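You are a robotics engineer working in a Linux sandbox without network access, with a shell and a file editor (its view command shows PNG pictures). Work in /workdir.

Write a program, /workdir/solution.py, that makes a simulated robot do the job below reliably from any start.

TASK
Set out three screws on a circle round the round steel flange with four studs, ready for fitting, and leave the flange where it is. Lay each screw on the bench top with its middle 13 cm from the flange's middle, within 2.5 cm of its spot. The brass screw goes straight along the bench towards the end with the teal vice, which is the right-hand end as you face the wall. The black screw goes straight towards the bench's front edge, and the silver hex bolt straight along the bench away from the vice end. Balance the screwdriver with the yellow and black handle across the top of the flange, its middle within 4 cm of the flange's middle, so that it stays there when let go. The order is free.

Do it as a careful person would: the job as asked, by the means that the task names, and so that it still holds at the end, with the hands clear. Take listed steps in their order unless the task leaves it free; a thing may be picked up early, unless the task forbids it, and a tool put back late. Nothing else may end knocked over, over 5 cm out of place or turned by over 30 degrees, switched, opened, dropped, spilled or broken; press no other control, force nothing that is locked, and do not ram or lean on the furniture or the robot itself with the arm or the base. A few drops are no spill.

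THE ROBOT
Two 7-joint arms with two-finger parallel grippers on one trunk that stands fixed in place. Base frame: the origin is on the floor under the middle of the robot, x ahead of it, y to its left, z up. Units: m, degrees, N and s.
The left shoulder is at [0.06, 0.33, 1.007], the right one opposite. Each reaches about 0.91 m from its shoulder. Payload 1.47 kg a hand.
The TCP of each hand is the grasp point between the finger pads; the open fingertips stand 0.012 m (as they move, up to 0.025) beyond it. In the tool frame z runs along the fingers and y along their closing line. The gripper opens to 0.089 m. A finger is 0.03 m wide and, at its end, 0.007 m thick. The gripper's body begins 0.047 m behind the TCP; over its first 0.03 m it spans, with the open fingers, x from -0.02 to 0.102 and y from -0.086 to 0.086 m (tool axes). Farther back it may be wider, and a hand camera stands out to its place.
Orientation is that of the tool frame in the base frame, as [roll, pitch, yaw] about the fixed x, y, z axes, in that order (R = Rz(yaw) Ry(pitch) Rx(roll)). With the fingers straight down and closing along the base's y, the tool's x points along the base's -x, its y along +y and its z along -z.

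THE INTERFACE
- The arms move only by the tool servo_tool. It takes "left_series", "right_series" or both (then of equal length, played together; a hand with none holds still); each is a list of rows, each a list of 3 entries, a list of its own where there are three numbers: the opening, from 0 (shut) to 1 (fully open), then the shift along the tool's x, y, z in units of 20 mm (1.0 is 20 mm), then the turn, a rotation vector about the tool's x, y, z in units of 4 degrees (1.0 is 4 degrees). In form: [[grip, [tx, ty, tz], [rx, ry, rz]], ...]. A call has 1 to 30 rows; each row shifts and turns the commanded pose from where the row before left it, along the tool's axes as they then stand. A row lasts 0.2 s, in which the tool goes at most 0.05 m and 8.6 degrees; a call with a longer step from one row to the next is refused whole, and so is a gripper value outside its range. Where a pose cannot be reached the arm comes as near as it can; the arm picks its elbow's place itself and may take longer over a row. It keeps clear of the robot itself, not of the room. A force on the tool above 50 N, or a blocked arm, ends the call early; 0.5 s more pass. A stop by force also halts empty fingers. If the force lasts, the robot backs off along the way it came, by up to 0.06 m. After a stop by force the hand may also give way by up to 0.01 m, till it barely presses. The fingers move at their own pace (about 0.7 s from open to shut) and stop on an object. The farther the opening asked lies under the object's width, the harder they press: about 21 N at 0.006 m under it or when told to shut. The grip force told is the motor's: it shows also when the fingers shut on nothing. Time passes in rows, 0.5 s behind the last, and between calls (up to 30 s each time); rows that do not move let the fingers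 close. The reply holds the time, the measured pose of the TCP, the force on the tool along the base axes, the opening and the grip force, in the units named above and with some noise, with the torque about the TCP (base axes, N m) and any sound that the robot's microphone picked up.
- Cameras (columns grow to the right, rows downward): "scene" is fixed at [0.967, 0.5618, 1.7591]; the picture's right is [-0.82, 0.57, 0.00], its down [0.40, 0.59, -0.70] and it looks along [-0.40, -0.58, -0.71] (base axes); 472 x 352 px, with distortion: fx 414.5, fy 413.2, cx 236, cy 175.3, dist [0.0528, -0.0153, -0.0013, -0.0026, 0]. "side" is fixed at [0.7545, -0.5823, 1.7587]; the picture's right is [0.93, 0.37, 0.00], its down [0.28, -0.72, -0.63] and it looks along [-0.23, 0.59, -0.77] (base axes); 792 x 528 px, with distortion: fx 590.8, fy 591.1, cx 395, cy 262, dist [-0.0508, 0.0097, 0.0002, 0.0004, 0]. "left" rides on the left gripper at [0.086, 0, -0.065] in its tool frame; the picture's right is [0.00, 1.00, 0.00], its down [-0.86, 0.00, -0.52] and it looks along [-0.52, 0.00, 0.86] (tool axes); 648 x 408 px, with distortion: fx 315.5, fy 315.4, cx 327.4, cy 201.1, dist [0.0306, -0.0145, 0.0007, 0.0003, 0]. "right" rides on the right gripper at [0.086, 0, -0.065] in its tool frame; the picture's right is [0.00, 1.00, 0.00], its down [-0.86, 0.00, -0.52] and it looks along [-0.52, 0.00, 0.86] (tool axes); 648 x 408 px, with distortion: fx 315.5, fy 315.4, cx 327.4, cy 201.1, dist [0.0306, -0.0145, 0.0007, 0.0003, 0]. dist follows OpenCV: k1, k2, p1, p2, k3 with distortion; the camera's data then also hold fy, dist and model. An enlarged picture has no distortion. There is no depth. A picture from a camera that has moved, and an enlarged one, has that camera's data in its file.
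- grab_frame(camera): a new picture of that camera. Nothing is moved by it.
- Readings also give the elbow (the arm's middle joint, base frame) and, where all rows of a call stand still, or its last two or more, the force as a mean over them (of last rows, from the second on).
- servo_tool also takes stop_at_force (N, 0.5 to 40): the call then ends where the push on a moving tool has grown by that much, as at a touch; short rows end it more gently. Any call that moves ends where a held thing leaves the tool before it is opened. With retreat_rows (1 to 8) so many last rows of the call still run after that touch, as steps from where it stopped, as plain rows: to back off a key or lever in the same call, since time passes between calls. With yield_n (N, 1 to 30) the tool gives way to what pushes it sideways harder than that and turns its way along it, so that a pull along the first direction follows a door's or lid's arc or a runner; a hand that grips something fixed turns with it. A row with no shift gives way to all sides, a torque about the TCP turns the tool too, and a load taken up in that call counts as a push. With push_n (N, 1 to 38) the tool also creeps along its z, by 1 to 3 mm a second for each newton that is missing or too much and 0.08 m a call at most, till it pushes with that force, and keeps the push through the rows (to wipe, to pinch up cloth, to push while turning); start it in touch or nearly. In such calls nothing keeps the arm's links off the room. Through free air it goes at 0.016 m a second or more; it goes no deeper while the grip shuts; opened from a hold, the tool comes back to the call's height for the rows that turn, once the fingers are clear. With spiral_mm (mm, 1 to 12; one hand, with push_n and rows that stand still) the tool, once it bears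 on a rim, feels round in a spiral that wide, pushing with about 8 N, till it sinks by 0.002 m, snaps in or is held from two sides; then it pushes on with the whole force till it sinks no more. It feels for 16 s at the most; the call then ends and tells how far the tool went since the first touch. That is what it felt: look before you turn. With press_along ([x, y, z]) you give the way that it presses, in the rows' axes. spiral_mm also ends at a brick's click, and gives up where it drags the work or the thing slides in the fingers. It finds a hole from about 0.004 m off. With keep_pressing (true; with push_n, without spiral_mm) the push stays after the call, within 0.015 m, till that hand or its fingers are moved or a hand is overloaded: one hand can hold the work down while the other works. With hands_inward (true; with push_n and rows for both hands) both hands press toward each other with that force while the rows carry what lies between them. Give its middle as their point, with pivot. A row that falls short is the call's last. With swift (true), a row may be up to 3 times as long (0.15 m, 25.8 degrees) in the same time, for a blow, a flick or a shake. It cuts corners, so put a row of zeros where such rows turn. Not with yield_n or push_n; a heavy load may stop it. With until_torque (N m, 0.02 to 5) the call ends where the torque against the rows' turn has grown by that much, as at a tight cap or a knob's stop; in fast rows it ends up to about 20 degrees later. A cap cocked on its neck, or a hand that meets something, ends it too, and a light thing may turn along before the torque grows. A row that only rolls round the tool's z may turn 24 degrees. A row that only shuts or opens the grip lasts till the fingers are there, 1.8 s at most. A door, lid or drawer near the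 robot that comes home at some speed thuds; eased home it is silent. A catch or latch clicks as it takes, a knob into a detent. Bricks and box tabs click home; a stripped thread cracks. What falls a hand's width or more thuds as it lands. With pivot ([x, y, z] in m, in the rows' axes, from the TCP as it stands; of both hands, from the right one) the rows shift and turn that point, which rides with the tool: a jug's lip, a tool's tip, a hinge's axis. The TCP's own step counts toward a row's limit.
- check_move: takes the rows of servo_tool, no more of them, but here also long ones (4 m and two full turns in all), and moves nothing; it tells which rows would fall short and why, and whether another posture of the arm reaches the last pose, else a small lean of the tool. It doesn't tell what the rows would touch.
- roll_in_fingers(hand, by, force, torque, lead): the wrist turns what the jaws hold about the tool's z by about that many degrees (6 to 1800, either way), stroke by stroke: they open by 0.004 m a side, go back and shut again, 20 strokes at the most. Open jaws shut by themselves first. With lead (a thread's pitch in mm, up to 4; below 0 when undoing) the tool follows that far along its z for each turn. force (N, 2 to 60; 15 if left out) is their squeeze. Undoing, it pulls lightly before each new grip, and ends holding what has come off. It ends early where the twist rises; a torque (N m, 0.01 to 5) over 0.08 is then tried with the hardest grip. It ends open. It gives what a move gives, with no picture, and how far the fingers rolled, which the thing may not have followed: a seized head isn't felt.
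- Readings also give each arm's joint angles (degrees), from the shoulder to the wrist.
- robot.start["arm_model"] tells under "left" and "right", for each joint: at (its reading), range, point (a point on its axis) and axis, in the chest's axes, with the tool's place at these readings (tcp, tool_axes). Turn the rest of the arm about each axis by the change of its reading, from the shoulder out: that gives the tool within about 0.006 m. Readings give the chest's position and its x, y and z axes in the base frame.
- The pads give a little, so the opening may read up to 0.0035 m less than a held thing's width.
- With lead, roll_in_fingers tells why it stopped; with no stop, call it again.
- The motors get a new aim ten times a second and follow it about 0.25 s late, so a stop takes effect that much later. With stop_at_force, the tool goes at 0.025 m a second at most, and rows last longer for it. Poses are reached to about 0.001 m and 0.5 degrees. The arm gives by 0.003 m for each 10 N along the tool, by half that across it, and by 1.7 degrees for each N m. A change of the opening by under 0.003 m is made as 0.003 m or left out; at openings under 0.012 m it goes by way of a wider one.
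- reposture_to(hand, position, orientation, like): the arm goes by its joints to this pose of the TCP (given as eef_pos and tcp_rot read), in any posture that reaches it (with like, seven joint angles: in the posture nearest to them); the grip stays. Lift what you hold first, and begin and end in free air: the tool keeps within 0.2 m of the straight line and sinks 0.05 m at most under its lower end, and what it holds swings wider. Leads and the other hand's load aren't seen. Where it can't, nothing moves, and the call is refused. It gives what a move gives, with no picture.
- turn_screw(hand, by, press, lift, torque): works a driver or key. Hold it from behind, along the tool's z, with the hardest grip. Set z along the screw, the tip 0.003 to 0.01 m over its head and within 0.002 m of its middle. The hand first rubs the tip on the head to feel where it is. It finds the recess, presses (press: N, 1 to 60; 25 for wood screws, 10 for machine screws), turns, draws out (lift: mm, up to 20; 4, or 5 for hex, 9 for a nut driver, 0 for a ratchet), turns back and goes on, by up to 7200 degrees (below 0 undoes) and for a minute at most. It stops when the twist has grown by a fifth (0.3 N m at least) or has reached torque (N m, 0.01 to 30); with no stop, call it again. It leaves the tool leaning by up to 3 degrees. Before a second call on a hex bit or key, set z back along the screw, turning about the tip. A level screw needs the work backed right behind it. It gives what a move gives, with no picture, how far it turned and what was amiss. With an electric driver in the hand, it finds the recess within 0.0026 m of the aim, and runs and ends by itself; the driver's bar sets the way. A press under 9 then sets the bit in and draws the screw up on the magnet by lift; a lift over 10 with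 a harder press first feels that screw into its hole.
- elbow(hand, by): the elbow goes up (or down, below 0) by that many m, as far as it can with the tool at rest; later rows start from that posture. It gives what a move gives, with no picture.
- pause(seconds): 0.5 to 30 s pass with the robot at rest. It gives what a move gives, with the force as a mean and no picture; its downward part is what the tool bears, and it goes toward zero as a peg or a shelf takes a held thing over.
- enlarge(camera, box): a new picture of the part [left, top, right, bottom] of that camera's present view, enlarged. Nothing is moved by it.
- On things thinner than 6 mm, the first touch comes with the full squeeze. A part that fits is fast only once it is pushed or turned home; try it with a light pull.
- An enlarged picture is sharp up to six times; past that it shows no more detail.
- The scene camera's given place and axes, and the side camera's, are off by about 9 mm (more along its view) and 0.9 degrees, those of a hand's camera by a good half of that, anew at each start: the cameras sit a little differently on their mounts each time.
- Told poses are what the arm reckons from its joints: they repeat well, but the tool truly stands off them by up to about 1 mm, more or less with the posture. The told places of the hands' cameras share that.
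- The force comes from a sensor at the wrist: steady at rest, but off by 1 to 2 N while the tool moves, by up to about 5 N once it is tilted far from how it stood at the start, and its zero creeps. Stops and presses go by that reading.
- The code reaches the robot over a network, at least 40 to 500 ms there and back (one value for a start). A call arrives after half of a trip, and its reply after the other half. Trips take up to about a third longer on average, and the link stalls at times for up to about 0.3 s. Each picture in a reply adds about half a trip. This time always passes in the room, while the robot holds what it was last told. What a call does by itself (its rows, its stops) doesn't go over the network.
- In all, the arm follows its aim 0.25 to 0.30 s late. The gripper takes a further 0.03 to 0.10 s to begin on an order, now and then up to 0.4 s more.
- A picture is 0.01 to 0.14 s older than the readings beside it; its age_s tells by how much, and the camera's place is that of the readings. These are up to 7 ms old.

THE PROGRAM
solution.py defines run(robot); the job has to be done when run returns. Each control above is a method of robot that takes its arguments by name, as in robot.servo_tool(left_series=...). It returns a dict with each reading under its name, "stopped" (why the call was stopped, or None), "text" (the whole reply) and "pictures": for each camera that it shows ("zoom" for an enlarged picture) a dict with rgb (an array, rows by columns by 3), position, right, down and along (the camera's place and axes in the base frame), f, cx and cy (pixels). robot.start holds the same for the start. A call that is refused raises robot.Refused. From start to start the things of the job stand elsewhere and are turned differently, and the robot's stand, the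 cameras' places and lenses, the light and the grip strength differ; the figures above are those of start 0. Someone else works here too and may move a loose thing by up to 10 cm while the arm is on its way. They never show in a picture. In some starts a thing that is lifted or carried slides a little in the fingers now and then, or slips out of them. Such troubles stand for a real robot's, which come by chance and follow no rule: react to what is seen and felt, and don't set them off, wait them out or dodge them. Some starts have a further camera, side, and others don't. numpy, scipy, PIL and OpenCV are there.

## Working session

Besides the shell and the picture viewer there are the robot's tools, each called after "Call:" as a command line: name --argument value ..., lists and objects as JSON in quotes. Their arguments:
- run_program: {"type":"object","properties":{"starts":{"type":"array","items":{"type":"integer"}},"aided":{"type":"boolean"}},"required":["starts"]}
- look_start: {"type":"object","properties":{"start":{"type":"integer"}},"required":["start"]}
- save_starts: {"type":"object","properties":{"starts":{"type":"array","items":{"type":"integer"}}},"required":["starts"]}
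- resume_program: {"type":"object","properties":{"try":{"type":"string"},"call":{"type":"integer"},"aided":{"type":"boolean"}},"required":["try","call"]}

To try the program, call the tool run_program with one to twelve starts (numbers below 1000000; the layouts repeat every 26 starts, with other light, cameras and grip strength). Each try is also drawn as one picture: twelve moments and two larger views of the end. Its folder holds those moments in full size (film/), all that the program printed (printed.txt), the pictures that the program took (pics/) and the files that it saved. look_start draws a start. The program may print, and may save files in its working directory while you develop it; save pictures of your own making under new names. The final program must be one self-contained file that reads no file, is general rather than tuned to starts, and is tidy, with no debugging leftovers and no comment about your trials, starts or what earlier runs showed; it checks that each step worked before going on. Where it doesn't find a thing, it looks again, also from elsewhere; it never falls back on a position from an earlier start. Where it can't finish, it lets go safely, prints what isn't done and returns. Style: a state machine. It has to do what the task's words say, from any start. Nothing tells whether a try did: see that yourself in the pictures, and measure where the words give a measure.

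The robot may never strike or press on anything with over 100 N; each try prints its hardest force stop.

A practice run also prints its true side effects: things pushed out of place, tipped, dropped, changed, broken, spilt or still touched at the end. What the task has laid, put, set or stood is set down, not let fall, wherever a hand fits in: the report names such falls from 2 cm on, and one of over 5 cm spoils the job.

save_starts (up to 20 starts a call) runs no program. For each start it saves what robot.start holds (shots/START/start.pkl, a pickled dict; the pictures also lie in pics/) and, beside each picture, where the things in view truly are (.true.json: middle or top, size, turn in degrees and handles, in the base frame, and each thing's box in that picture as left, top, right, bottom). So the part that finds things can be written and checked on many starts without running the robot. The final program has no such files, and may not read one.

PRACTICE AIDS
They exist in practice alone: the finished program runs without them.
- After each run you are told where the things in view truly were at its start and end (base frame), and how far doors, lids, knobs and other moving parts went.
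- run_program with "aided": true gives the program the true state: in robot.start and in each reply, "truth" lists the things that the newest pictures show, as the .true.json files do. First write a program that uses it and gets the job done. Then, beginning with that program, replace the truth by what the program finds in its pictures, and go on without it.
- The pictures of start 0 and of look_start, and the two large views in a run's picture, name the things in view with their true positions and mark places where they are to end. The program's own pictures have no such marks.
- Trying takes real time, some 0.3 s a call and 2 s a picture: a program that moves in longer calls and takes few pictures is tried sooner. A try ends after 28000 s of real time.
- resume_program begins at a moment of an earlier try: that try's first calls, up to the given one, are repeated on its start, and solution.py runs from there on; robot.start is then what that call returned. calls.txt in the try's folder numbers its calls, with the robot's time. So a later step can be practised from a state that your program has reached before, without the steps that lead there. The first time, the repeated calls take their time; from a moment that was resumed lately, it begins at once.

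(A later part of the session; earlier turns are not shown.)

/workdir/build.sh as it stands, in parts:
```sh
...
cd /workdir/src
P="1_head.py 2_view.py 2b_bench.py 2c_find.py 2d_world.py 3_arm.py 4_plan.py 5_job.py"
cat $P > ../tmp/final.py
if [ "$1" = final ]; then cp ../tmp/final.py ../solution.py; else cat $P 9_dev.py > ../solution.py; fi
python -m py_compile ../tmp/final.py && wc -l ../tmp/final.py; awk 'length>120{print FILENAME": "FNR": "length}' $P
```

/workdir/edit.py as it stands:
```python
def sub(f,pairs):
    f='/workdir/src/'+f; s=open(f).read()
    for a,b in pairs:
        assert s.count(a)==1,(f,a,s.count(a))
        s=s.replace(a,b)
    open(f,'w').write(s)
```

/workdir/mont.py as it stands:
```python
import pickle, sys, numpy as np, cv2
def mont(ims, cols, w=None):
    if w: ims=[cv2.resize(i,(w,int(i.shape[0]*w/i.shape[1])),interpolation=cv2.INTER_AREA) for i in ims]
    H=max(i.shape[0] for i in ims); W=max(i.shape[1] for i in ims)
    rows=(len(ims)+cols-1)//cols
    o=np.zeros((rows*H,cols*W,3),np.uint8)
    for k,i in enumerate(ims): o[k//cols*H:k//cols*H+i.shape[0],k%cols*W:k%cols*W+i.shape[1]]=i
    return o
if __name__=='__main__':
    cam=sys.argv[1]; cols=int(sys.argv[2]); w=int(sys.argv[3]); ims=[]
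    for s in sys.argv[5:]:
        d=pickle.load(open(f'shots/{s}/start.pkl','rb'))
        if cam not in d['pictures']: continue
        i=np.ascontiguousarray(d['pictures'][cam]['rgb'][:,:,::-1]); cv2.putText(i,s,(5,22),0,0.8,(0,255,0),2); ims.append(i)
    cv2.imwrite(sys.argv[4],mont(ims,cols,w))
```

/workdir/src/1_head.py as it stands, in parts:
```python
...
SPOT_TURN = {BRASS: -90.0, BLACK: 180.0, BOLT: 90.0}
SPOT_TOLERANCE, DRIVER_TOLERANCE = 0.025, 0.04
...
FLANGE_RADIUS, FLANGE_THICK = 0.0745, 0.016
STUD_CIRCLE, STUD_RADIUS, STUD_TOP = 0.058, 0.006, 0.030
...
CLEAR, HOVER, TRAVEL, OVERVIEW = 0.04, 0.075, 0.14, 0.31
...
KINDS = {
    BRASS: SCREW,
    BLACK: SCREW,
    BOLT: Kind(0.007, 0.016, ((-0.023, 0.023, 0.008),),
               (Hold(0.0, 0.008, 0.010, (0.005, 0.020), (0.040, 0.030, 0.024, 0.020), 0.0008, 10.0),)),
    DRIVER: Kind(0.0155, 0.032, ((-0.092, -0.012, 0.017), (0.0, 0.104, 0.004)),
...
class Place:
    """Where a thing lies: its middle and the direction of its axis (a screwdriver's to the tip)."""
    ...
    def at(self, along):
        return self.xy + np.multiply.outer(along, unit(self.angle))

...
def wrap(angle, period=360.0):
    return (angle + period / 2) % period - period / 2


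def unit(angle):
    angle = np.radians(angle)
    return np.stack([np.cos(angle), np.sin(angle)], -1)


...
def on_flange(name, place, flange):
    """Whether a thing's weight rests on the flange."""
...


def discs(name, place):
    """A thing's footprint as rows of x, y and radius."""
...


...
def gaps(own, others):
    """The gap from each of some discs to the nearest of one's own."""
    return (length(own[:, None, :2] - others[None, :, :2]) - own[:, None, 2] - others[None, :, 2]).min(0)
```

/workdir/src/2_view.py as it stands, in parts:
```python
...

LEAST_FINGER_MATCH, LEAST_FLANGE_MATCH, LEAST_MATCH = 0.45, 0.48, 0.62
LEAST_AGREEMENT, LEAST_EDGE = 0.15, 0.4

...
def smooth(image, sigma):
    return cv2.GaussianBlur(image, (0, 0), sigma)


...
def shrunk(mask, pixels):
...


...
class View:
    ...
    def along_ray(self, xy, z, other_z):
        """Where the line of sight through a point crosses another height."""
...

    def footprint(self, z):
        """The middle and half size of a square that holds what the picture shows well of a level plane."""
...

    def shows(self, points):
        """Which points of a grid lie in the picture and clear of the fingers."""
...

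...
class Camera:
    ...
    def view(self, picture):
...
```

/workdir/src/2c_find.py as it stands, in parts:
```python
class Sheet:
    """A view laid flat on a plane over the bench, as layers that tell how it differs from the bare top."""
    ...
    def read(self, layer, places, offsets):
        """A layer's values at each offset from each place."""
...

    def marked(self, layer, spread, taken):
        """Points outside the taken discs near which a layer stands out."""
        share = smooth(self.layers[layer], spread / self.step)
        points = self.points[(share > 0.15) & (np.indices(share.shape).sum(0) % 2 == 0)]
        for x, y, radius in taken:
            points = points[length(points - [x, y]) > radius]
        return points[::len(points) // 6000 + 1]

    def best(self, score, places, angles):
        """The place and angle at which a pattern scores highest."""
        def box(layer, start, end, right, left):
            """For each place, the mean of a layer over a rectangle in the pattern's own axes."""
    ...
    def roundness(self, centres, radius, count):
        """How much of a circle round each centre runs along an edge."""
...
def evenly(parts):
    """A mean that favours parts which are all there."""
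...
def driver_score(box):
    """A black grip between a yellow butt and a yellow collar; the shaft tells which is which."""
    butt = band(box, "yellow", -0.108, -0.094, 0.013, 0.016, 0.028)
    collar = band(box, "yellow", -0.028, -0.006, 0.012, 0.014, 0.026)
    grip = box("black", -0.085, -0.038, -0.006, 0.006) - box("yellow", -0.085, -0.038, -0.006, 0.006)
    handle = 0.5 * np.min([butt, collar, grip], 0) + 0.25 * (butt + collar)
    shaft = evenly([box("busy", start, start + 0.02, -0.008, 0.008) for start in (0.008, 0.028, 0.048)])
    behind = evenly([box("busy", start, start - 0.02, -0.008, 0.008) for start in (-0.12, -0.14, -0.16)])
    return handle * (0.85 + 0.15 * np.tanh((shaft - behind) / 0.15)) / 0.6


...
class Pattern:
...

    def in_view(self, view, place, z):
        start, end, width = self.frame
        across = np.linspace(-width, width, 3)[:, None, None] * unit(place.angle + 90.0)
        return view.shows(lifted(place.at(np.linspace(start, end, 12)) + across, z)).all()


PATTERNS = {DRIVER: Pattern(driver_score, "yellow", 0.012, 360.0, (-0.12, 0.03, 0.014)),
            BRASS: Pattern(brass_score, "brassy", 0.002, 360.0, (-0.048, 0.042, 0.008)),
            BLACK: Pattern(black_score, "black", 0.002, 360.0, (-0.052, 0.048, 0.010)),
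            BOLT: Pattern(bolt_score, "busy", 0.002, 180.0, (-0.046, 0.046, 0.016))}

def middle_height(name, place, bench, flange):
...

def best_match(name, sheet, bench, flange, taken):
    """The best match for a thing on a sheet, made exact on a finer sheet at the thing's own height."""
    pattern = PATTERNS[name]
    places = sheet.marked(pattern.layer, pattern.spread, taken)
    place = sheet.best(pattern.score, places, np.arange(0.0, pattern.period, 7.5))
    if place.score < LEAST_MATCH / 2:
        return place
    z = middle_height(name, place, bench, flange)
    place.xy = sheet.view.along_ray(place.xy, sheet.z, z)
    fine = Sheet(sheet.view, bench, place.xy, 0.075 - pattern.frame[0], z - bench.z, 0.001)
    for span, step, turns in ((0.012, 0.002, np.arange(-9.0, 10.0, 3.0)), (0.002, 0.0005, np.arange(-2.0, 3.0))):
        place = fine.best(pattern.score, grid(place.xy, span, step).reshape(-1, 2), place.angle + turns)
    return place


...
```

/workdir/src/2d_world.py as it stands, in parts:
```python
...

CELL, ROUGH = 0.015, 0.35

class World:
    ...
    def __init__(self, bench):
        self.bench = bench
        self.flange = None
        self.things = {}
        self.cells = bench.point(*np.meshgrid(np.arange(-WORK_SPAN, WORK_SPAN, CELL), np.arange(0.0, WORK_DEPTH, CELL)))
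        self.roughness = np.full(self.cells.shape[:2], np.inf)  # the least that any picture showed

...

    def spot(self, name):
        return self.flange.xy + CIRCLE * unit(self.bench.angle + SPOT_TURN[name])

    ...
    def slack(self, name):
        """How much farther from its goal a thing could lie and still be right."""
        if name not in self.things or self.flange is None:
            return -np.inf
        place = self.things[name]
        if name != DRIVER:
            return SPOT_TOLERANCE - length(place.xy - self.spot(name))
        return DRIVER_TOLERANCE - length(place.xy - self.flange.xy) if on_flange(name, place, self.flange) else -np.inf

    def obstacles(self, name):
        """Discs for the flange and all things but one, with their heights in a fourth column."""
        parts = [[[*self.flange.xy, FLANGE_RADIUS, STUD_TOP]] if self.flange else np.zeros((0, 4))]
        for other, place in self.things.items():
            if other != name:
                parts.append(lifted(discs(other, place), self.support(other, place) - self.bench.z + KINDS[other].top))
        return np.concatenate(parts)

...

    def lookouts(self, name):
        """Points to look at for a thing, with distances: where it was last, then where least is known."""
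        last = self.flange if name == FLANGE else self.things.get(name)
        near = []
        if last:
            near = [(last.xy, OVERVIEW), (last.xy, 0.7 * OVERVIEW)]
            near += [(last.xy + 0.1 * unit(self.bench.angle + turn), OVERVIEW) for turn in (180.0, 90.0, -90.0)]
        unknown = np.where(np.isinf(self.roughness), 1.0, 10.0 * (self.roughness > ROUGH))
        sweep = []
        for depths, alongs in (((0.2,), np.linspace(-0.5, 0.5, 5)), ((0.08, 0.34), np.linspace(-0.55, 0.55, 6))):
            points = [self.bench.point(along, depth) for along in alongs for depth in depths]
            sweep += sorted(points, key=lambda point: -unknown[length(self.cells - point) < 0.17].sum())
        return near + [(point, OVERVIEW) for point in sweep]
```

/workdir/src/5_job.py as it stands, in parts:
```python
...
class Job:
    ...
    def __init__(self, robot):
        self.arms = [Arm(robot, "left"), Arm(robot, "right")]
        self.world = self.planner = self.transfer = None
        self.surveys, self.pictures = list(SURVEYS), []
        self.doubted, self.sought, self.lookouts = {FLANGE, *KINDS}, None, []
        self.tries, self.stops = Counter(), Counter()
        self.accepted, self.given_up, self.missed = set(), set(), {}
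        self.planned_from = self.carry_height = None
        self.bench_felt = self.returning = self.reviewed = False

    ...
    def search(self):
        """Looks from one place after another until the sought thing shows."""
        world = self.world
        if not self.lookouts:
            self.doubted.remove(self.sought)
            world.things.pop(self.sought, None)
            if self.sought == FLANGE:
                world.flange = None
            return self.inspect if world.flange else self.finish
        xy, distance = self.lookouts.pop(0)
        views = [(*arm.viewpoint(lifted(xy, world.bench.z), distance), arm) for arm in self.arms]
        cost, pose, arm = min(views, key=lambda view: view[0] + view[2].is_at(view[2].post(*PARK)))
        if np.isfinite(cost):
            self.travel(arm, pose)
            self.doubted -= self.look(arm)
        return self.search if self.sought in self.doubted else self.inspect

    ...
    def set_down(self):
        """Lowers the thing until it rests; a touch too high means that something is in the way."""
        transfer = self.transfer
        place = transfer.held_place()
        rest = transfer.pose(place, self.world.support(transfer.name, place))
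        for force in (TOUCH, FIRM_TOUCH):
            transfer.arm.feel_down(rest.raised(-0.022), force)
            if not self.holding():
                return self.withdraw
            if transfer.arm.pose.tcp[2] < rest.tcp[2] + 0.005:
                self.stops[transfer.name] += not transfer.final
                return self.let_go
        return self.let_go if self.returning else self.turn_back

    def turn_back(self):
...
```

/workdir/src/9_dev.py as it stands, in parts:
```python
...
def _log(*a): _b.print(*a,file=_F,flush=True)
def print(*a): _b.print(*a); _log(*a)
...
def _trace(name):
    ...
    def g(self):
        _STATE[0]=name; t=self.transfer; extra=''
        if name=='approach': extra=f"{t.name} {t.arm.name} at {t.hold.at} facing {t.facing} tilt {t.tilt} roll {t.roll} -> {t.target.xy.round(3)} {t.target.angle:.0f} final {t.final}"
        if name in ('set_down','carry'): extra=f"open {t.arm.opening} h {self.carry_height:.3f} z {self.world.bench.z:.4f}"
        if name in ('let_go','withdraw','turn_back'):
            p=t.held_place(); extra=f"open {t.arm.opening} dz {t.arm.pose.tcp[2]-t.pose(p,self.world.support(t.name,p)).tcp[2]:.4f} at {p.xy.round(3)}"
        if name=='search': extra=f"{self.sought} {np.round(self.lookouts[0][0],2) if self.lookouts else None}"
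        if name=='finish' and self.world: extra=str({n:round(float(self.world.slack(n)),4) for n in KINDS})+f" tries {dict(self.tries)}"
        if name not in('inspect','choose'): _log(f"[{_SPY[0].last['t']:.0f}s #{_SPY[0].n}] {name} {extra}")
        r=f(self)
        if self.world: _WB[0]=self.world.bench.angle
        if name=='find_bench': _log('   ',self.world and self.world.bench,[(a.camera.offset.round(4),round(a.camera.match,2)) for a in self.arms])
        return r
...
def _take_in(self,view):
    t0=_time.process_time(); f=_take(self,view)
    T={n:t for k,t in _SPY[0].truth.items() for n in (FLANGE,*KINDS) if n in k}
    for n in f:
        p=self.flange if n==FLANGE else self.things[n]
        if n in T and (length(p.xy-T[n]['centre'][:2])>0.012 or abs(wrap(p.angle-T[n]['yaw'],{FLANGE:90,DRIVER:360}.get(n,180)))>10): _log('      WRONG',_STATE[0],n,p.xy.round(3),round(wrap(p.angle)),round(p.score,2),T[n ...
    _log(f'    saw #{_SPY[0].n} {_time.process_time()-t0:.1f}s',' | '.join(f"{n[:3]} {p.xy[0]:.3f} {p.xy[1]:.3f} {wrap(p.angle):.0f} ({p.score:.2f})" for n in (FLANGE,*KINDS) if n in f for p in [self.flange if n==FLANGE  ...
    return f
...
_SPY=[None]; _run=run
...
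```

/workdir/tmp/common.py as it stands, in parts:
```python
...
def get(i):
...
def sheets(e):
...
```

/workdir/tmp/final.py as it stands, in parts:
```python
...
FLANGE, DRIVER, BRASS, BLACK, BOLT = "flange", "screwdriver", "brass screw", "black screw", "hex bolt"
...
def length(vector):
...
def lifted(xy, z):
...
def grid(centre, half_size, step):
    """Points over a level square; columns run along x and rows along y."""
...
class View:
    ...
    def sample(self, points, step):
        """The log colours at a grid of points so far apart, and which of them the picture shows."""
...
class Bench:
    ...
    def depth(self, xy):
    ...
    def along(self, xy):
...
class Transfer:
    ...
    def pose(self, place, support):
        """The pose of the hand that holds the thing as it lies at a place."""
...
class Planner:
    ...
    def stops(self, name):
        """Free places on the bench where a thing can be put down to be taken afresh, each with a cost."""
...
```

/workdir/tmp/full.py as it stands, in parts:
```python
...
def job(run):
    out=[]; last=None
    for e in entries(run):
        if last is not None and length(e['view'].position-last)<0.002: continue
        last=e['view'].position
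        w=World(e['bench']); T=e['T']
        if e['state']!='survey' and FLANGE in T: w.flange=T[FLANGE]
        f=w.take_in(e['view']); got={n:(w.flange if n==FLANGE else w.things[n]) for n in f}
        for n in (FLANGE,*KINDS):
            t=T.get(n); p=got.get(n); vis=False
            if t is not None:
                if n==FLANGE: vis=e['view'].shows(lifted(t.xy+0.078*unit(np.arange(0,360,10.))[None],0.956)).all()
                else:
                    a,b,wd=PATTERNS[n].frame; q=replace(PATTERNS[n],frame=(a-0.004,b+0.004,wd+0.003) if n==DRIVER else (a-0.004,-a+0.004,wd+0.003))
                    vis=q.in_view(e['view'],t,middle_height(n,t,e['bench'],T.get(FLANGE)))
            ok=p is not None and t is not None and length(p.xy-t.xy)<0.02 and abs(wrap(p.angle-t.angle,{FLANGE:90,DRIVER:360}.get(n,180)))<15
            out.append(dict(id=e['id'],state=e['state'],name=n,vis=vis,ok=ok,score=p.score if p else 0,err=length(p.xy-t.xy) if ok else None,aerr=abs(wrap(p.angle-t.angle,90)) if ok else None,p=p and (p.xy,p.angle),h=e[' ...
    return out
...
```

View /workdir/tmp/a.png

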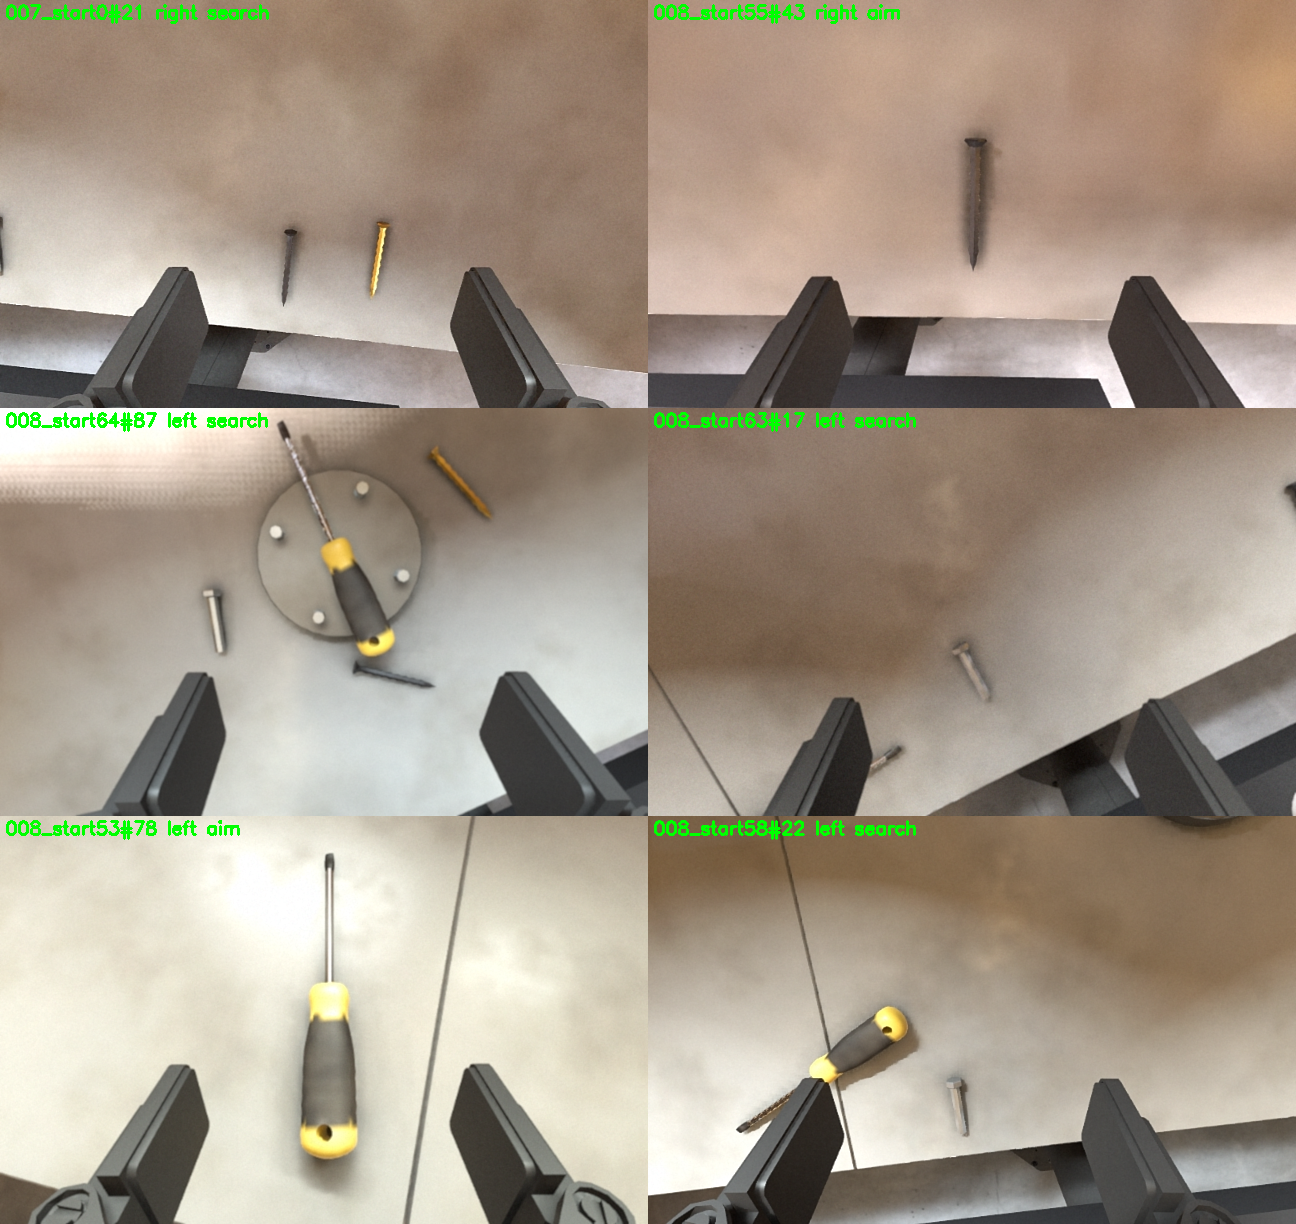

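```bash
cd /workdir/tmp && cat > dbg.py <<'E'
from common import *
ims=[]
for a in sys.argv[1:]:
    i,n=a.split(':'); n={'d':DRIVER,'k':BLACK,'h':BOLT,'b':BRASS}[n]; e=get(i); t=e['T'][n]
    z=middle_height(n,t,e['bench'],e['T'].get(FLANGE))
    s=Sheet(e['view'],e['bench'],t.xy,0.13,z-0.94,0.001)
    p=s.best(PATTERNS[n].score,grid(t.xy,0.008,0.001).reshape(-1,2),t.angle+np.array([-3,0,3,177,180,183]))
    low,high=sheets(e); sh=high if n==DRIVER else low; pl=sh.marked(PATTERNS[n].layer,PATTERNS[n].spread,[])
    print(a,'at truth',p,'marked',len(pl),'nearest',length(pl-t.xy).min() if len(pl) else None, best_match(n,sh,e['bench'],None,np.zeros((0,3))))
    col,_=e['view'].sample(lifted(s.points,z),0.001)
    row=[np.clip(np.exp(col)-10,0,255).astype(np.uint8)[...,::-1]]+[np.repeat(np.clip(s.layers[l]*255,0,255).astype(np.uint8)[...,None],3,2) for l in ('busy','black','brassy','yellow')]
    ims.append(np.hstack(row))
cv2.imwrite('/workdir/tmp/a.png',np.vstack(ims))
E
python dbg.py 008_53#78:d 007_0#18:d 006_22#63:d 007_0#21:k 008_63#17:h
```

```text
008_53#78:d at truth Place(xy=array([0.638, 0.479]), angle=np.float64(14.0), score=0.8479679226875305) marked 68 nearest 0.007292528266022977 Place(xy=array([0.52143059, 0.44974966]), angle=np.float64(194.0), score=0.5025640726089478)
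007_0#18:d at truth Place(xy=array([0.517, 0.289]), angle=np.float64(88.0), score=0.6222025752067566) marked 120 nearest 0.00042120238170163376 Place(xy=array([0.51808568, 0.28866915]), angle=np.float64(86.0), score=0.6488123536109924)
006_22#63:d at truth Place(xy=array([0.658, 0.233]), angle=np.float64(162.0), score=0.6858218312263489) marked 38 nearest 0.007050923791697602 Place(xy=array([0.66848432, 0.23476933]), angle=np.float64(157.5), score=0.23644772171974182)
007_0#21:k at truth Place(xy=array([ 0.548, -0.231]), angle=np.float64(180.0), score=0.556496798992157) marked 369 nearest 0.0014941370097355318 Place(xy=array([ 0.54797584, -0.23047852]), angle=np.float64(179.0), score=0.5630691647529602)
008_63#17:h at truth Place(xy=array([0.585, 0.063]), angle=np.float64(177.0), score=0.5268838405609131) marked 999 nearest 0.0008903547859257584 Place(xy=array([0.58505969, 0.06293351]), angle=np.float64(176.5), score=0.5358057618141174)
```

View /workdir/tmp/a.png

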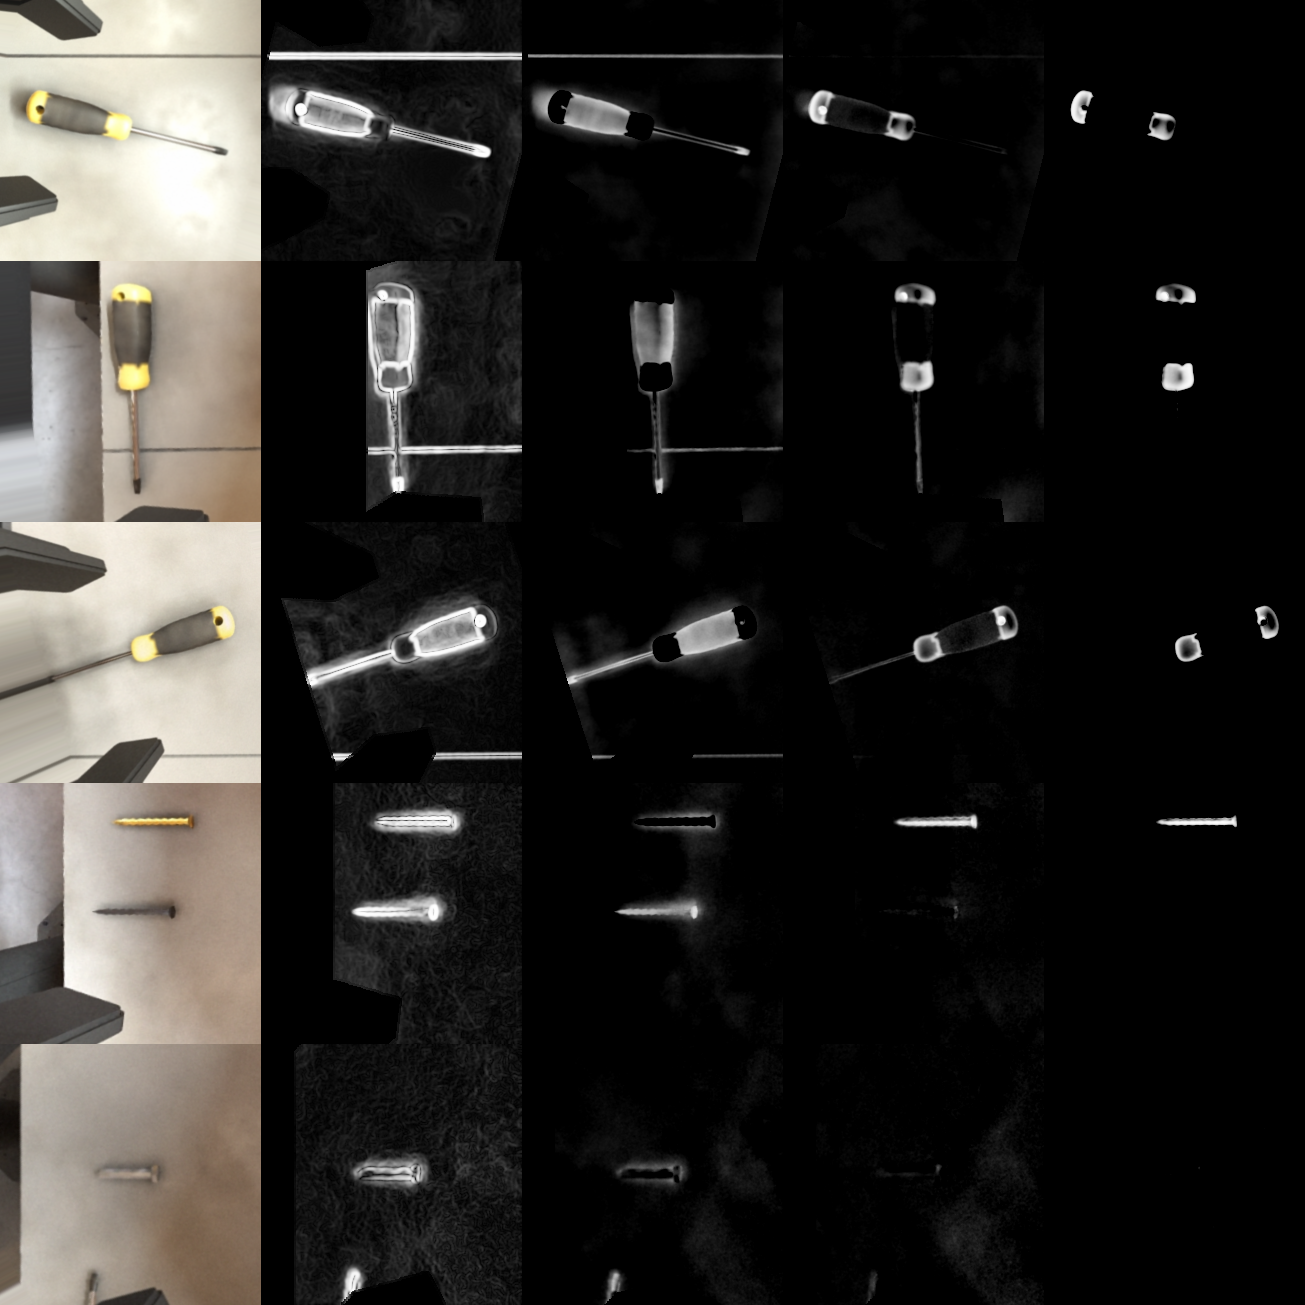

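```bash
cd /workdir && python - <<'E'
from edit import sub
sub('2c_find.py',[
("""    def marked(self, layer, spread, taken):
        \"\"\"Points outside the taken discs near which a layer stands out.\"\"\"
        share = smooth(self.layers[layer], spread / self.step)
        points = self.points[(share > 0.15) & (np.indices(share.shape).sum(0) % 2 == 0)]
        for x, y, radius in taken:
            points = points[length(points - [x, y]) > radius]
        return points[::len(points) // 6000 + 1]
""","""    def marked(self, layer, spread):
        \"\"\"Every other point near which a layer stands out.\"\"\"
        plain = shrunk(smooth(self.layers[layer], 0.002 / self.step) < 0.15, round(spread / self.step))
        return self.points[~plain & (np.indices(plain.shape).sum(0) % 2 == 0)]
"""),
("""    shaft = evenly([box("busy", start, start + 0.02, -0.008, 0.008) for start in (0.008, 0.028, 0.048)])
    behind = evenly([box("busy", start, start - 0.02, -0.008, 0.008) for start in (-0.12, -0.14, -0.16)])
    return handle * (0.85 + 0.15 * np.tanh((shaft - behind) / 0.15)) / 0.6
""","""    shaft = box("busy", 0.006, 0.066, -0.008, 0.008) - box("busy", -0.178, -0.118, -0.008, 0.008)
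    return handle * (0.7 + 0.3 * np.tanh(shaft / 0.15)) / 0.5
"""),
('"yellow", 0.012, 360.0','"yellow", 0.015, 360.0'),('"brassy", 0.002, 360.0','"brassy", 0.0, 360.0'),('"black", 0.002, 360.0','"black", 0.0, 360.0'),('"busy", 0.002, 180.0','"busy", 0.0, 180.0'),
])
s=open('src/2c_find.py').read()
s=s[:s.index('def best_match')]+'''def outside(points, taken):
    """Those points that lie in none of some discs."""
    for x, y, radius in taken:
        points = points[length(points - [x, y]) > radius]
    return points


def best_match(name, sheet, bench, flange, taken, expected=None):
    """The best match for a thing on a sheet, made exact on a finer sheet at the thing's own height."""
    pattern = PATTERNS[name]
    places = outside(sheet.marked(pattern.layer, pattern.spread), taken)
    if expected:
        places = places[length(places - expected.xy) < 0.02]
    place = sheet.best(pattern.score, places[::len(places) // 6000 + 1], np.arange(0.0, pattern.period, 7.5))
    if place.score < LEAST_MATCH / 2:
        return place
    z = middle_height(name, place, bench, flange)
    place.xy = sheet.view.along_ray(place.xy, sheet.z, z)
    fine = Sheet(sheet.view, bench, place.xy, 0.075 - pattern.frame[0], z - bench.z, 0.001)
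    for span, step, turns in ((0.012, 0.002, np.arange(-9.0, 10.0, 3.0)), (0.002, 0.0005, np.arange(-2.0, 3.0))):
        place = fine.best(pattern.score, outside(grid(place.xy, span, step).reshape(-1, 2), taken), place.angle + turns)
    return place


def find_things(low, high, bench, flange, expected):
    """The things that a picture shows whole. Each patch of it goes to the thing that is expected there,
    or else to the one that matches it best."""
    rim = lifted(flange.xy + 0.07 * unit(np.arange(0.0, 360.0, 10.0)), 0.02) if flange else np.zeros((0, 3))
    rounds = [([name], expected[name]) for name in SPOT_TURN if name in expected]
    rounds += [([DRIVER], None), ([BRASS], None), ([BRASS], None)] + [([BLACK, BOLT], None)] * 4
    found, taken = {}, np.zeros((0, 3))
    for rivals, near in rounds:
        sheet, barred = (high, taken) if DRIVER in rivals else (low, np.concatenate([taken, rim]))
        matches = {name: best_match(name, sheet, bench, flange, barred, near) for name in rivals if name not in found}
        name = max(matches, key=lambda rival: matches[rival].score, default=None)
        if name and matches[name].score > LEAST_MATCH:
            place = matches[name]
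            taken = np.concatenate([taken, discs(name, place) + [0.0, 0.0, 0.014 if name == DRIVER else 0.008]])
            if shows_whole(sheet.view, name, place, bench, flange):
                found[name] = place
    return found


def shows_whole(view, name, place, bench, flange):
    start, end, width = PATTERNS[name].frame
    across = np.linspace(-width, width, 3)[:, None, None] * unit(place.angle + 90.0)
    strip = place.at(np.linspace(start, end, 12)) + across
    return view.shows(lifted(strip, middle_height(name, place, bench, flange))).all()


def find_flange(sheet, bench):
    """The best match for the flange, and whether the picture shows it whole and surely.
    Its angle points midway between two studs."""
    places = sheet.points[::2, ::2].reshape(-1, 2)
    middle = places[np.argmax(sheet.roundness(places, FLANGE_RADIUS, 48))]
    fine = Sheet(sheet.view, bench, middle, 0.12, FLANGE_THICK, 0.001)
    places, angles = grid(middle, 0.012, 0.001).reshape(-1, 2), np.arange(0.0, 360.0, 2.0)
    tops = fine.view.along_ray(places + STUD_CIRCLE * unit(angles + 45.0)[:, None], bench.z + STUD_TOP, fine.z)
    studs = np.array([fine.roundness(top, STUD_RADIUS, 12) for top in tops]).reshape(4, -1, len(places)).mean(0)
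    scores = 0.7 * fine.roundness(places, FLANGE_RADIUS, 96) + 0.5 * studs
    turn, index = np.unravel_index(np.argmax(scores), scores.shape)
    whole = fine.view.shows(lifted(places[index] + FLANGE_RADIUS * unit(angles)[None], fine.z)).mean() > 0.9
    return Place(places[index], angles[turn], scores.max()), whole and scores.max() > LEAST_FLANGE_MATCH
'''
a=s.index("\n    def in_view(self, view, place, z):"); b=s.index("\n\nPATTERNS =")
s=s[:a]+s[b:]
open('src/2c_find.py','w').write(s)
sub('2_view.py',[("""LEAST_FINGER_MATCH, LEAST_FLANGE_MATCH, LEAST_MATCH = 0.45, 0.48, 0.62
LEAST_AGREEMENT, LEAST_EDGE = 0.15, 0.4""","""LEAST_MATCH, LEAST_FLANGE_MATCH, LEAST_FLANGE_HINT = 0.62, 0.48, 0.28
LEAST_FINGER_MATCH, LEAST_AGREEMENT, LEAST_EDGE = 0.45, 0.15, 0.4""")])
s=open('src/2d_world.py').read()
a=s.index("        self.roughness = np.full("); b=s.index("    def spot(self")
s=s[:a]+'''        # How rough each cell looked where nothing known lay: the least in any picture, and in the latest.
        self.roughness, self.latest_roughness = np.full((2, *self.cells.shape[:2]), np.inf)

    def take_in(self, view):
        """Learns from a picture; returns the names of what was found in it."""
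        bench = self.bench
        centre, reach = view.footprint(bench.z)
        low, high = Sheet(view, bench, centre, reach, 0.006, 0.002), Sheet(view, bench, centre, reach, 0.02, 0.003)
        flange, sure = find_flange(high, bench)
        if sure or flange.score > (self.flange.score if self.flange else LEAST_FLANGE_HINT):
            self.flange = flange
        placed = {name: place for name, place in self.things.items() if self.slack(name) > 0.0}
        found = find_things(low, high, bench, self.flange, placed)
        shown = {name for name, place in self.things.items() if shows_whole(view, name, place, bench, self.flange)}
        found = {name: place for name, place in found.items() if self.is_credible(name, place, shown, found)}
        for name in shown - set(found):
            self.things[name].score = 0.0
        for name, place in found.items():
            if name != DRIVER and name in self.things:
                place.angle = self.things[name].angle + wrap(place.angle - self.things[name].angle, 180.0)
            self.things[name] = place
        self.note_roughness(low, found)
        return {*found, FLANGE} if sure else {*found}

    def is_credible(self, name, place, shown, found):
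        """Whether a match outdoes any earlier sighting that speaks against it: that of the same thing
        outside the picture, or that of another thing at the same place."""
        middle = lifted(place.xy[None], 0.015)
        there = {other for other, known in self.things.items() if gaps(discs(other, known), middle)[0] < 0.0}
        against = (there - set(found)) | ({name} & set(self.things) - shown)
        return name in there or all(place.score > self.things[other].score for other in against)

    def note_roughness(self, sheet, found):
        roughness = sheet.roughness(self.cells)
        known = self.obstacles(*set(self.things) - set(found))
        covered = gaps(known, lifted(self.cells.reshape(-1, 2), 0.025)) < 0.0
        roughness[covered.reshape(roughness.shape)] = 0.0
        self.roughness = np.minimum(self.roughness, roughness)
        self.latest_roughness = np.where(np.isfinite(roughness), roughness, self.latest_roughness)

'''+s[b:]
s=s.replace('''    def obstacles(self, name):
        """Discs for the flange and all things but one, with their heights in a fourth column."""''','''    def obstacles(self, *but):
        """Discs for the flange and all things but some, with their heights in a fourth column."""''').replace("if other != name:\n                parts","if other not in but:\n                parts")
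s=s[:s.index("    def lookouts")]+'''    def lookouts(self, name):
        """Yields points to look at for a thing, with distances: where it was last, and then wherever
        the most is unexplained or unseen."""
        last = self.flange if name == FLANGE else self.things.get(name)
        interest, visits = np.ones(self.roughness.shape), np.zeros(self.roughness.shape)
        if last:
            yield last.xy, OVERVIEW
            interest += 30.0 * (length(self.cells - last.xy) < 0.15)
        within = (np.abs(self.bench.along(self.cells)) < 0.6) & (np.abs(self.bench.depth(self.cells) - 0.22) < 0.17)
        for _ in range(MOST_LOOKS):
            unknown = np.where(np.isinf(self.latest_roughness), 1.0, 0.1 + 20.0 * (self.latest_roughness > ROUGH))
            worth = within * smooth(unknown * interest * 0.1 ** visits * within, 0.05 / CELL)
            best = np.unravel_index(np.argmax(worth), worth.shape)
            yield self.cells[best], OVERVIEW * (0.75 if visits[best] % 2 else 1.0)
            visits += length(self.cells - self.cells[best]) < 0.12
'''
s=s.replace("CELL, ROUGH = 0.015, 0.35","CELL, ROUGH, MOST_LOOKS = 0.015, 0.35, 30")
s=s.replace('''        return DRIVER_TOLERANCE - length(place.xy - self.flange.xy) if on_flange(name, place, self.flange) else -np.inf
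''','''        handle = place.at(KINDS[name].holds[0].at)
        return min(DRIVER_TOLERANCE - length(place.xy - self.flange.xy), FLANGE_RADIUS - length(handle - self.flange.xy))
''')
open('src/2d_world.py','w').write(s)
sub('1_head.py',[("others[None, :, 2]).min(0)","others[None, :, 2]).min(0, initial=np.inf)")])
sub('5_job.py',[("""        if not self.lookouts:
""","""        xy, distance = next(self.lookouts, (None, None))
        if xy is None:
"""),("        xy, distance = self.lookouts.pop(0)\n",""),("{FLANGE, *KINDS}, None, []","{FLANGE, *KINDS}, None, None"),
("""        \"\"\"Lowers the thing until it rests; a touch too high means that something is in the way.\"\"\"""","""        \"\"\"Lowers the thing until it rests. One that touches early may have slid down in the fingers, or
        met something; it is eased down more firmly, and the next look tells how it lies.\"\"\""""),
("""            if transfer.arm.pose.tcp[2] < rest.tcp[2] + 0.005:
                self.stops[transfer.name] += not transfer.final
                return self.let_go
        return self.let_go if self.returning else self.turn_back
""","""            if transfer.arm.pose.tcp[2] < rest.tcp[2] + 0.005:
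                break
        self.stops[transfer.name] += not transfer.final
        return self.let_go
""")])
sub('9_dev.py',[("""{self.sought} {np.round(self.lookouts[0][0],2) if self.lookouts else None}""","{self.sought}"),
("    _log(f'    saw #{_SPY[0].n} ","    _log(f'    saw #{_SPY[0].n} from {view.position.round(2)} ")])
E
./build.sh; cd tmp; python - <<'E'
s=open('full.py').read()
s=s.replace("""q=replace(PATTERNS[n],frame=(a-0.004,b+0.004,wd+0.003) if n==DRIVER else (a-0.004,-a+0.004,wd+0.003))
                    vis=q.in_view(e['view'],t,middle_height(n,t,e['bench'],T.get(FLANGE)))""","""vis=all(shows_whole(e['view'],n,Place(t.xy+0.004*unit(k),t.angle+fl),e['bench'],T.get(FLANGE)) for k in (0,90,180,270) for fl in ((0,) if n==DRIVER else (0,180)))""")
s=s.replace("        f=w.take_in","""        if e['state']!='survey' and FLANGE in T:
            for n in SPOT_TURN:
                if n in T and length(T[n].xy-w.spot(n))<0.02: w.things[n]=Place(T[n].xy,T[n].angle)
        f=w.take_in""")
s=s.replace("        for n in (FLANGE,*KINDS):\n            t=T.get(n)","""        fl,sure=find_flange(sheets(e)[1],e['bench'])
        if not sure: out.append(dict(name='hint',id=e['id'],score=fl.score,ok=FLANGE in T and length(fl.xy-T[FLANGE].xy)<0.02,known=FLANGE in T))
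        for n in (FLANGE,*KINDS):
            t=T.get(n)""")
s+="""    h=[x for x in R if x['name']=='hint']; print('hints true',np.percentile([x['score'] for x in h if x['ok']],[5,25,50,75,95]).round(2),'false',[(x['id'],round(x['score'],2)) for x in sorted([x for x in h if not x['ok'] and x['known']],key=lambda x:-x['score'])[:6]])
"""
open('full.py','w').write(s)
E
time python full.py '006_* 007_* 008_*'
```

```text
1216 ../tmp/final.py
1_head.py: 170: 121
2d_world.py: 71: 121
== flange: visible 180 pct [0.58 0.62 0.7  0.77 0.91] err [2.2 4.1 9.9] aim err [0. 0. 0.]
   low : 008_56#74s=0.57 006_2#127i=0.58 008_56#76s=0.58 006_9#77i=0.58 008_62#132s=0.60 006_3#93i=0.60 006_24#77i=0.61 008_62#6s=0.62 006_4#76i=0.62 008_62#134s=0.62
   false(0): 
== brass screw: visible 189 pct [0.   0.   1.02 1.17 1.28] err [ 2.1  5.5 10.6] aim err [2.3 5.  5.3]
   low : 006_14#14a=0.00 006_15#15a=0.00 006_20#6p=0.00 006_20#8p=0.00 006_20#15a=0.00 006_23#8p=0.00 006_23#14a=0.00 006_24#15a=0.00 006_3#8p=0.00 006_3#14a=0.00
   false(1): 008_57#60a=0.42
== black screw: visible 193 pct [0.   0.   0.85 1.01 1.23] err [ 2.6  5.6 13. ] aim err [3.5 8.6 9.1]
   low : 006_14#30a=0.00 006_15#32a=0.00 006_19#30a=0.00 006_2#8p=0.00 006_20#32a=0.00 006_22#8p=0.00 006_22#30a=0.00 006_23#30a=0.00 006_24#8p=0.00 006_24#15a=0.00
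   false(4): 008_58#4s=0.51 008_54#4s=0.47 008_58#16s=0.43 006_23#4p=0.42
== hex bolt: visible 155 pct [0.   0.   0.82 1.   1.44] err [ 4.6  9.  15.2] aim err [ 4.1 11.7 15.2]
   low : 006_20#48a=0.00 006_20#82i=0.00 006_24#48a=0.00 006_3#46a=0.00 006_4#47a=0.00 007_0#61a=0.00 008_53#61a=0.00 008_55#58a=0.00 008_56#45a=0.00 008_57#60a=0.00
   false(12): 006_20#82i=0.97 007_14#84s=0.60 007_14#82s=0.58 007_0#89s=0.55 008_61#57a=0.55 008_53#95s=0.55 006_2#43i=0.51 008_53#97s=0.51 006_2#27i=0.49 006_2#11i=0.49
== screwdriver: visible 132 pct [0.   0.37 1.15 1.28 1.45] err [ 3.1 11.4 15.6] aim err [ 3.5  6.  11.5]
   low : 006_23#93i=0.00 008_53#95s=0.00 008_53#97s=0.00 008_60#77s=0.00 008_60#79s=0.00 008_61#93a=0.00 008_64#87s=0.00 006_22#63a=0.66 007_0#89s=0.80 007_0#18s=0.81
   false(7): 008_61#93a=0.99 006_23#93i=0.90 008_53#95s=0.81 008_60#79s=0.81 008_53#97s=0.78 008_60#77s=0.78 008_64#87s=0.74
hints true [0.21 0.3  0.42 0.49 0.69] false [('006_4#2', np.float64(0.43)), ('008_61#6', np.float64(0.39)), ('006_6#6', np.float64(0.37)), ('008_61#109', np.float64(0.34)), ('008_57#76', np.float64(0.31)), ('008_56#2', np.float64(0.31))]
real	3m25.896s
user	6m20.563s
sys	0m1.055s
```

```bash
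cd /workdir/tmp && sed -i 's/w.flange=T\[FLANGE\]/w.flange=replace(T[FLANGE],score=1.0)/' full.py && time python full.py '006_* 007_* 008_*'; cd ..; python tmp/pics.py 006_start4:2 008_start61:6,93,109 006_start23:93 008_start53:95
```

```text
== flange: visible 180 pct [0.58 0.62 0.7  0.77 0.91] err [2.2 4.1 9.9] aim err [0. 0. 0.]
   low : 008_56#74s=0.57 006_2#127i=0.58 008_56#76s=0.58 006_9#77i=0.58 008_62#132s=0.60 006_3#93i=0.60 006_24#77i=0.61 008_62#6s=0.62 006_4#76i=0.62 008_62#134s=0.62
   false(0): 
== brass screw: visible 189 pct [0.83 0.96 1.08 1.18 1.28] err [ 2.1  5.1 10.6] aim err [2.  3.1 3.3]
   low : 008_57#41s=0.80 006_24#6p=0.80 008_57#56s=0.83 006_6#61i=0.85 006_6#96i=0.85 006_6#80i=0.85 008_59#2s=0.86 006_15#6p=0.92 006_2#14a=0.95 008_57#89s=0.96
   false(1): 008_57#60a=0.42
== black screw: visible 193 pct [0.66 0.75 0.98 1.08 1.25] err [ 2.5  5.4 14.2] aim err [2.  4.2 5.5]
   low : 007_0#21s=0.56 007_0#6s=0.64 008_55#13s=0.66 008_55#43a=0.67 008_64#87s=0.68 007_0#45a=0.68 008_55#6s=0.69 007_0#10s=0.69 006_19#75i=0.73 007_0#8s=0.75
   false(7): 008_58#4s=0.51 006_2#4p=0.50 008_58#77a=0.48 008_54#4s=0.47 008_58#16s=0.43 006_23#4p=0.42 008_57#94a=0.42
== hex bolt: visible 155 pct [0.6  0.74 0.87 1.01 1.44] err [ 4.2  8.3 11.5] aim err [2.4 6.7 8.2]
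   low : 006_20#82i=0.00 008_63#17s=0.54 008_58#22s=0.66 007_0#10s=0.66 008_59#58s=0.70 008_53#18s=0.71 008_59#73s=0.73 007_14#78s=0.74 007_14#6s=0.74 006_14#6p=0.75
   false(13): 006_20#82i=0.97 007_14#84s=0.60 007_14#82s=0.58 008_61#59s=0.57 007_0#89s=0.55 008_61#57a=0.55 008_53#95s=0.55 008_61#61s=0.53 006_22#4p=0.52 006_2#43i=0.51
== screwdriver: visible 132 pct [0.   0.79 1.16 1.31 1.48] err [ 2.9  7.  11.5] aim err [2.9 5.3 7.7]
   low : 006_23#93i=0.00 008_53#95s=0.00 008_53#97s=0.00 008_60#77s=0.00 008_60#79s=0.00 008_64#87s=0.00 007_0#18s=0.78 007_0#89s=0.80 006_22#63a=0.82 007_0#4s=0.84
   false(6): 006_23#93i=0.90 008_53#95s=0.81 008_60#79s=0.81 008_53#97s=0.78 008_60#77s=0.78 008_64#87s=0.74
hints true [0.21 0.3  0.42 0.49 0.69] false [('006_4#2', np.float64(0.43)), ('008_61#6', np.float64(0.39)), ('006_6#6', np.float64(0.37)), ('008_61#109', np.float64(0.34)), ('008_57#76', np.float64(0.31)), ('008_56#2', np.float64(0.31))]
real	3m22.635s
user	6m20.898s
sys	0m1.037s
```

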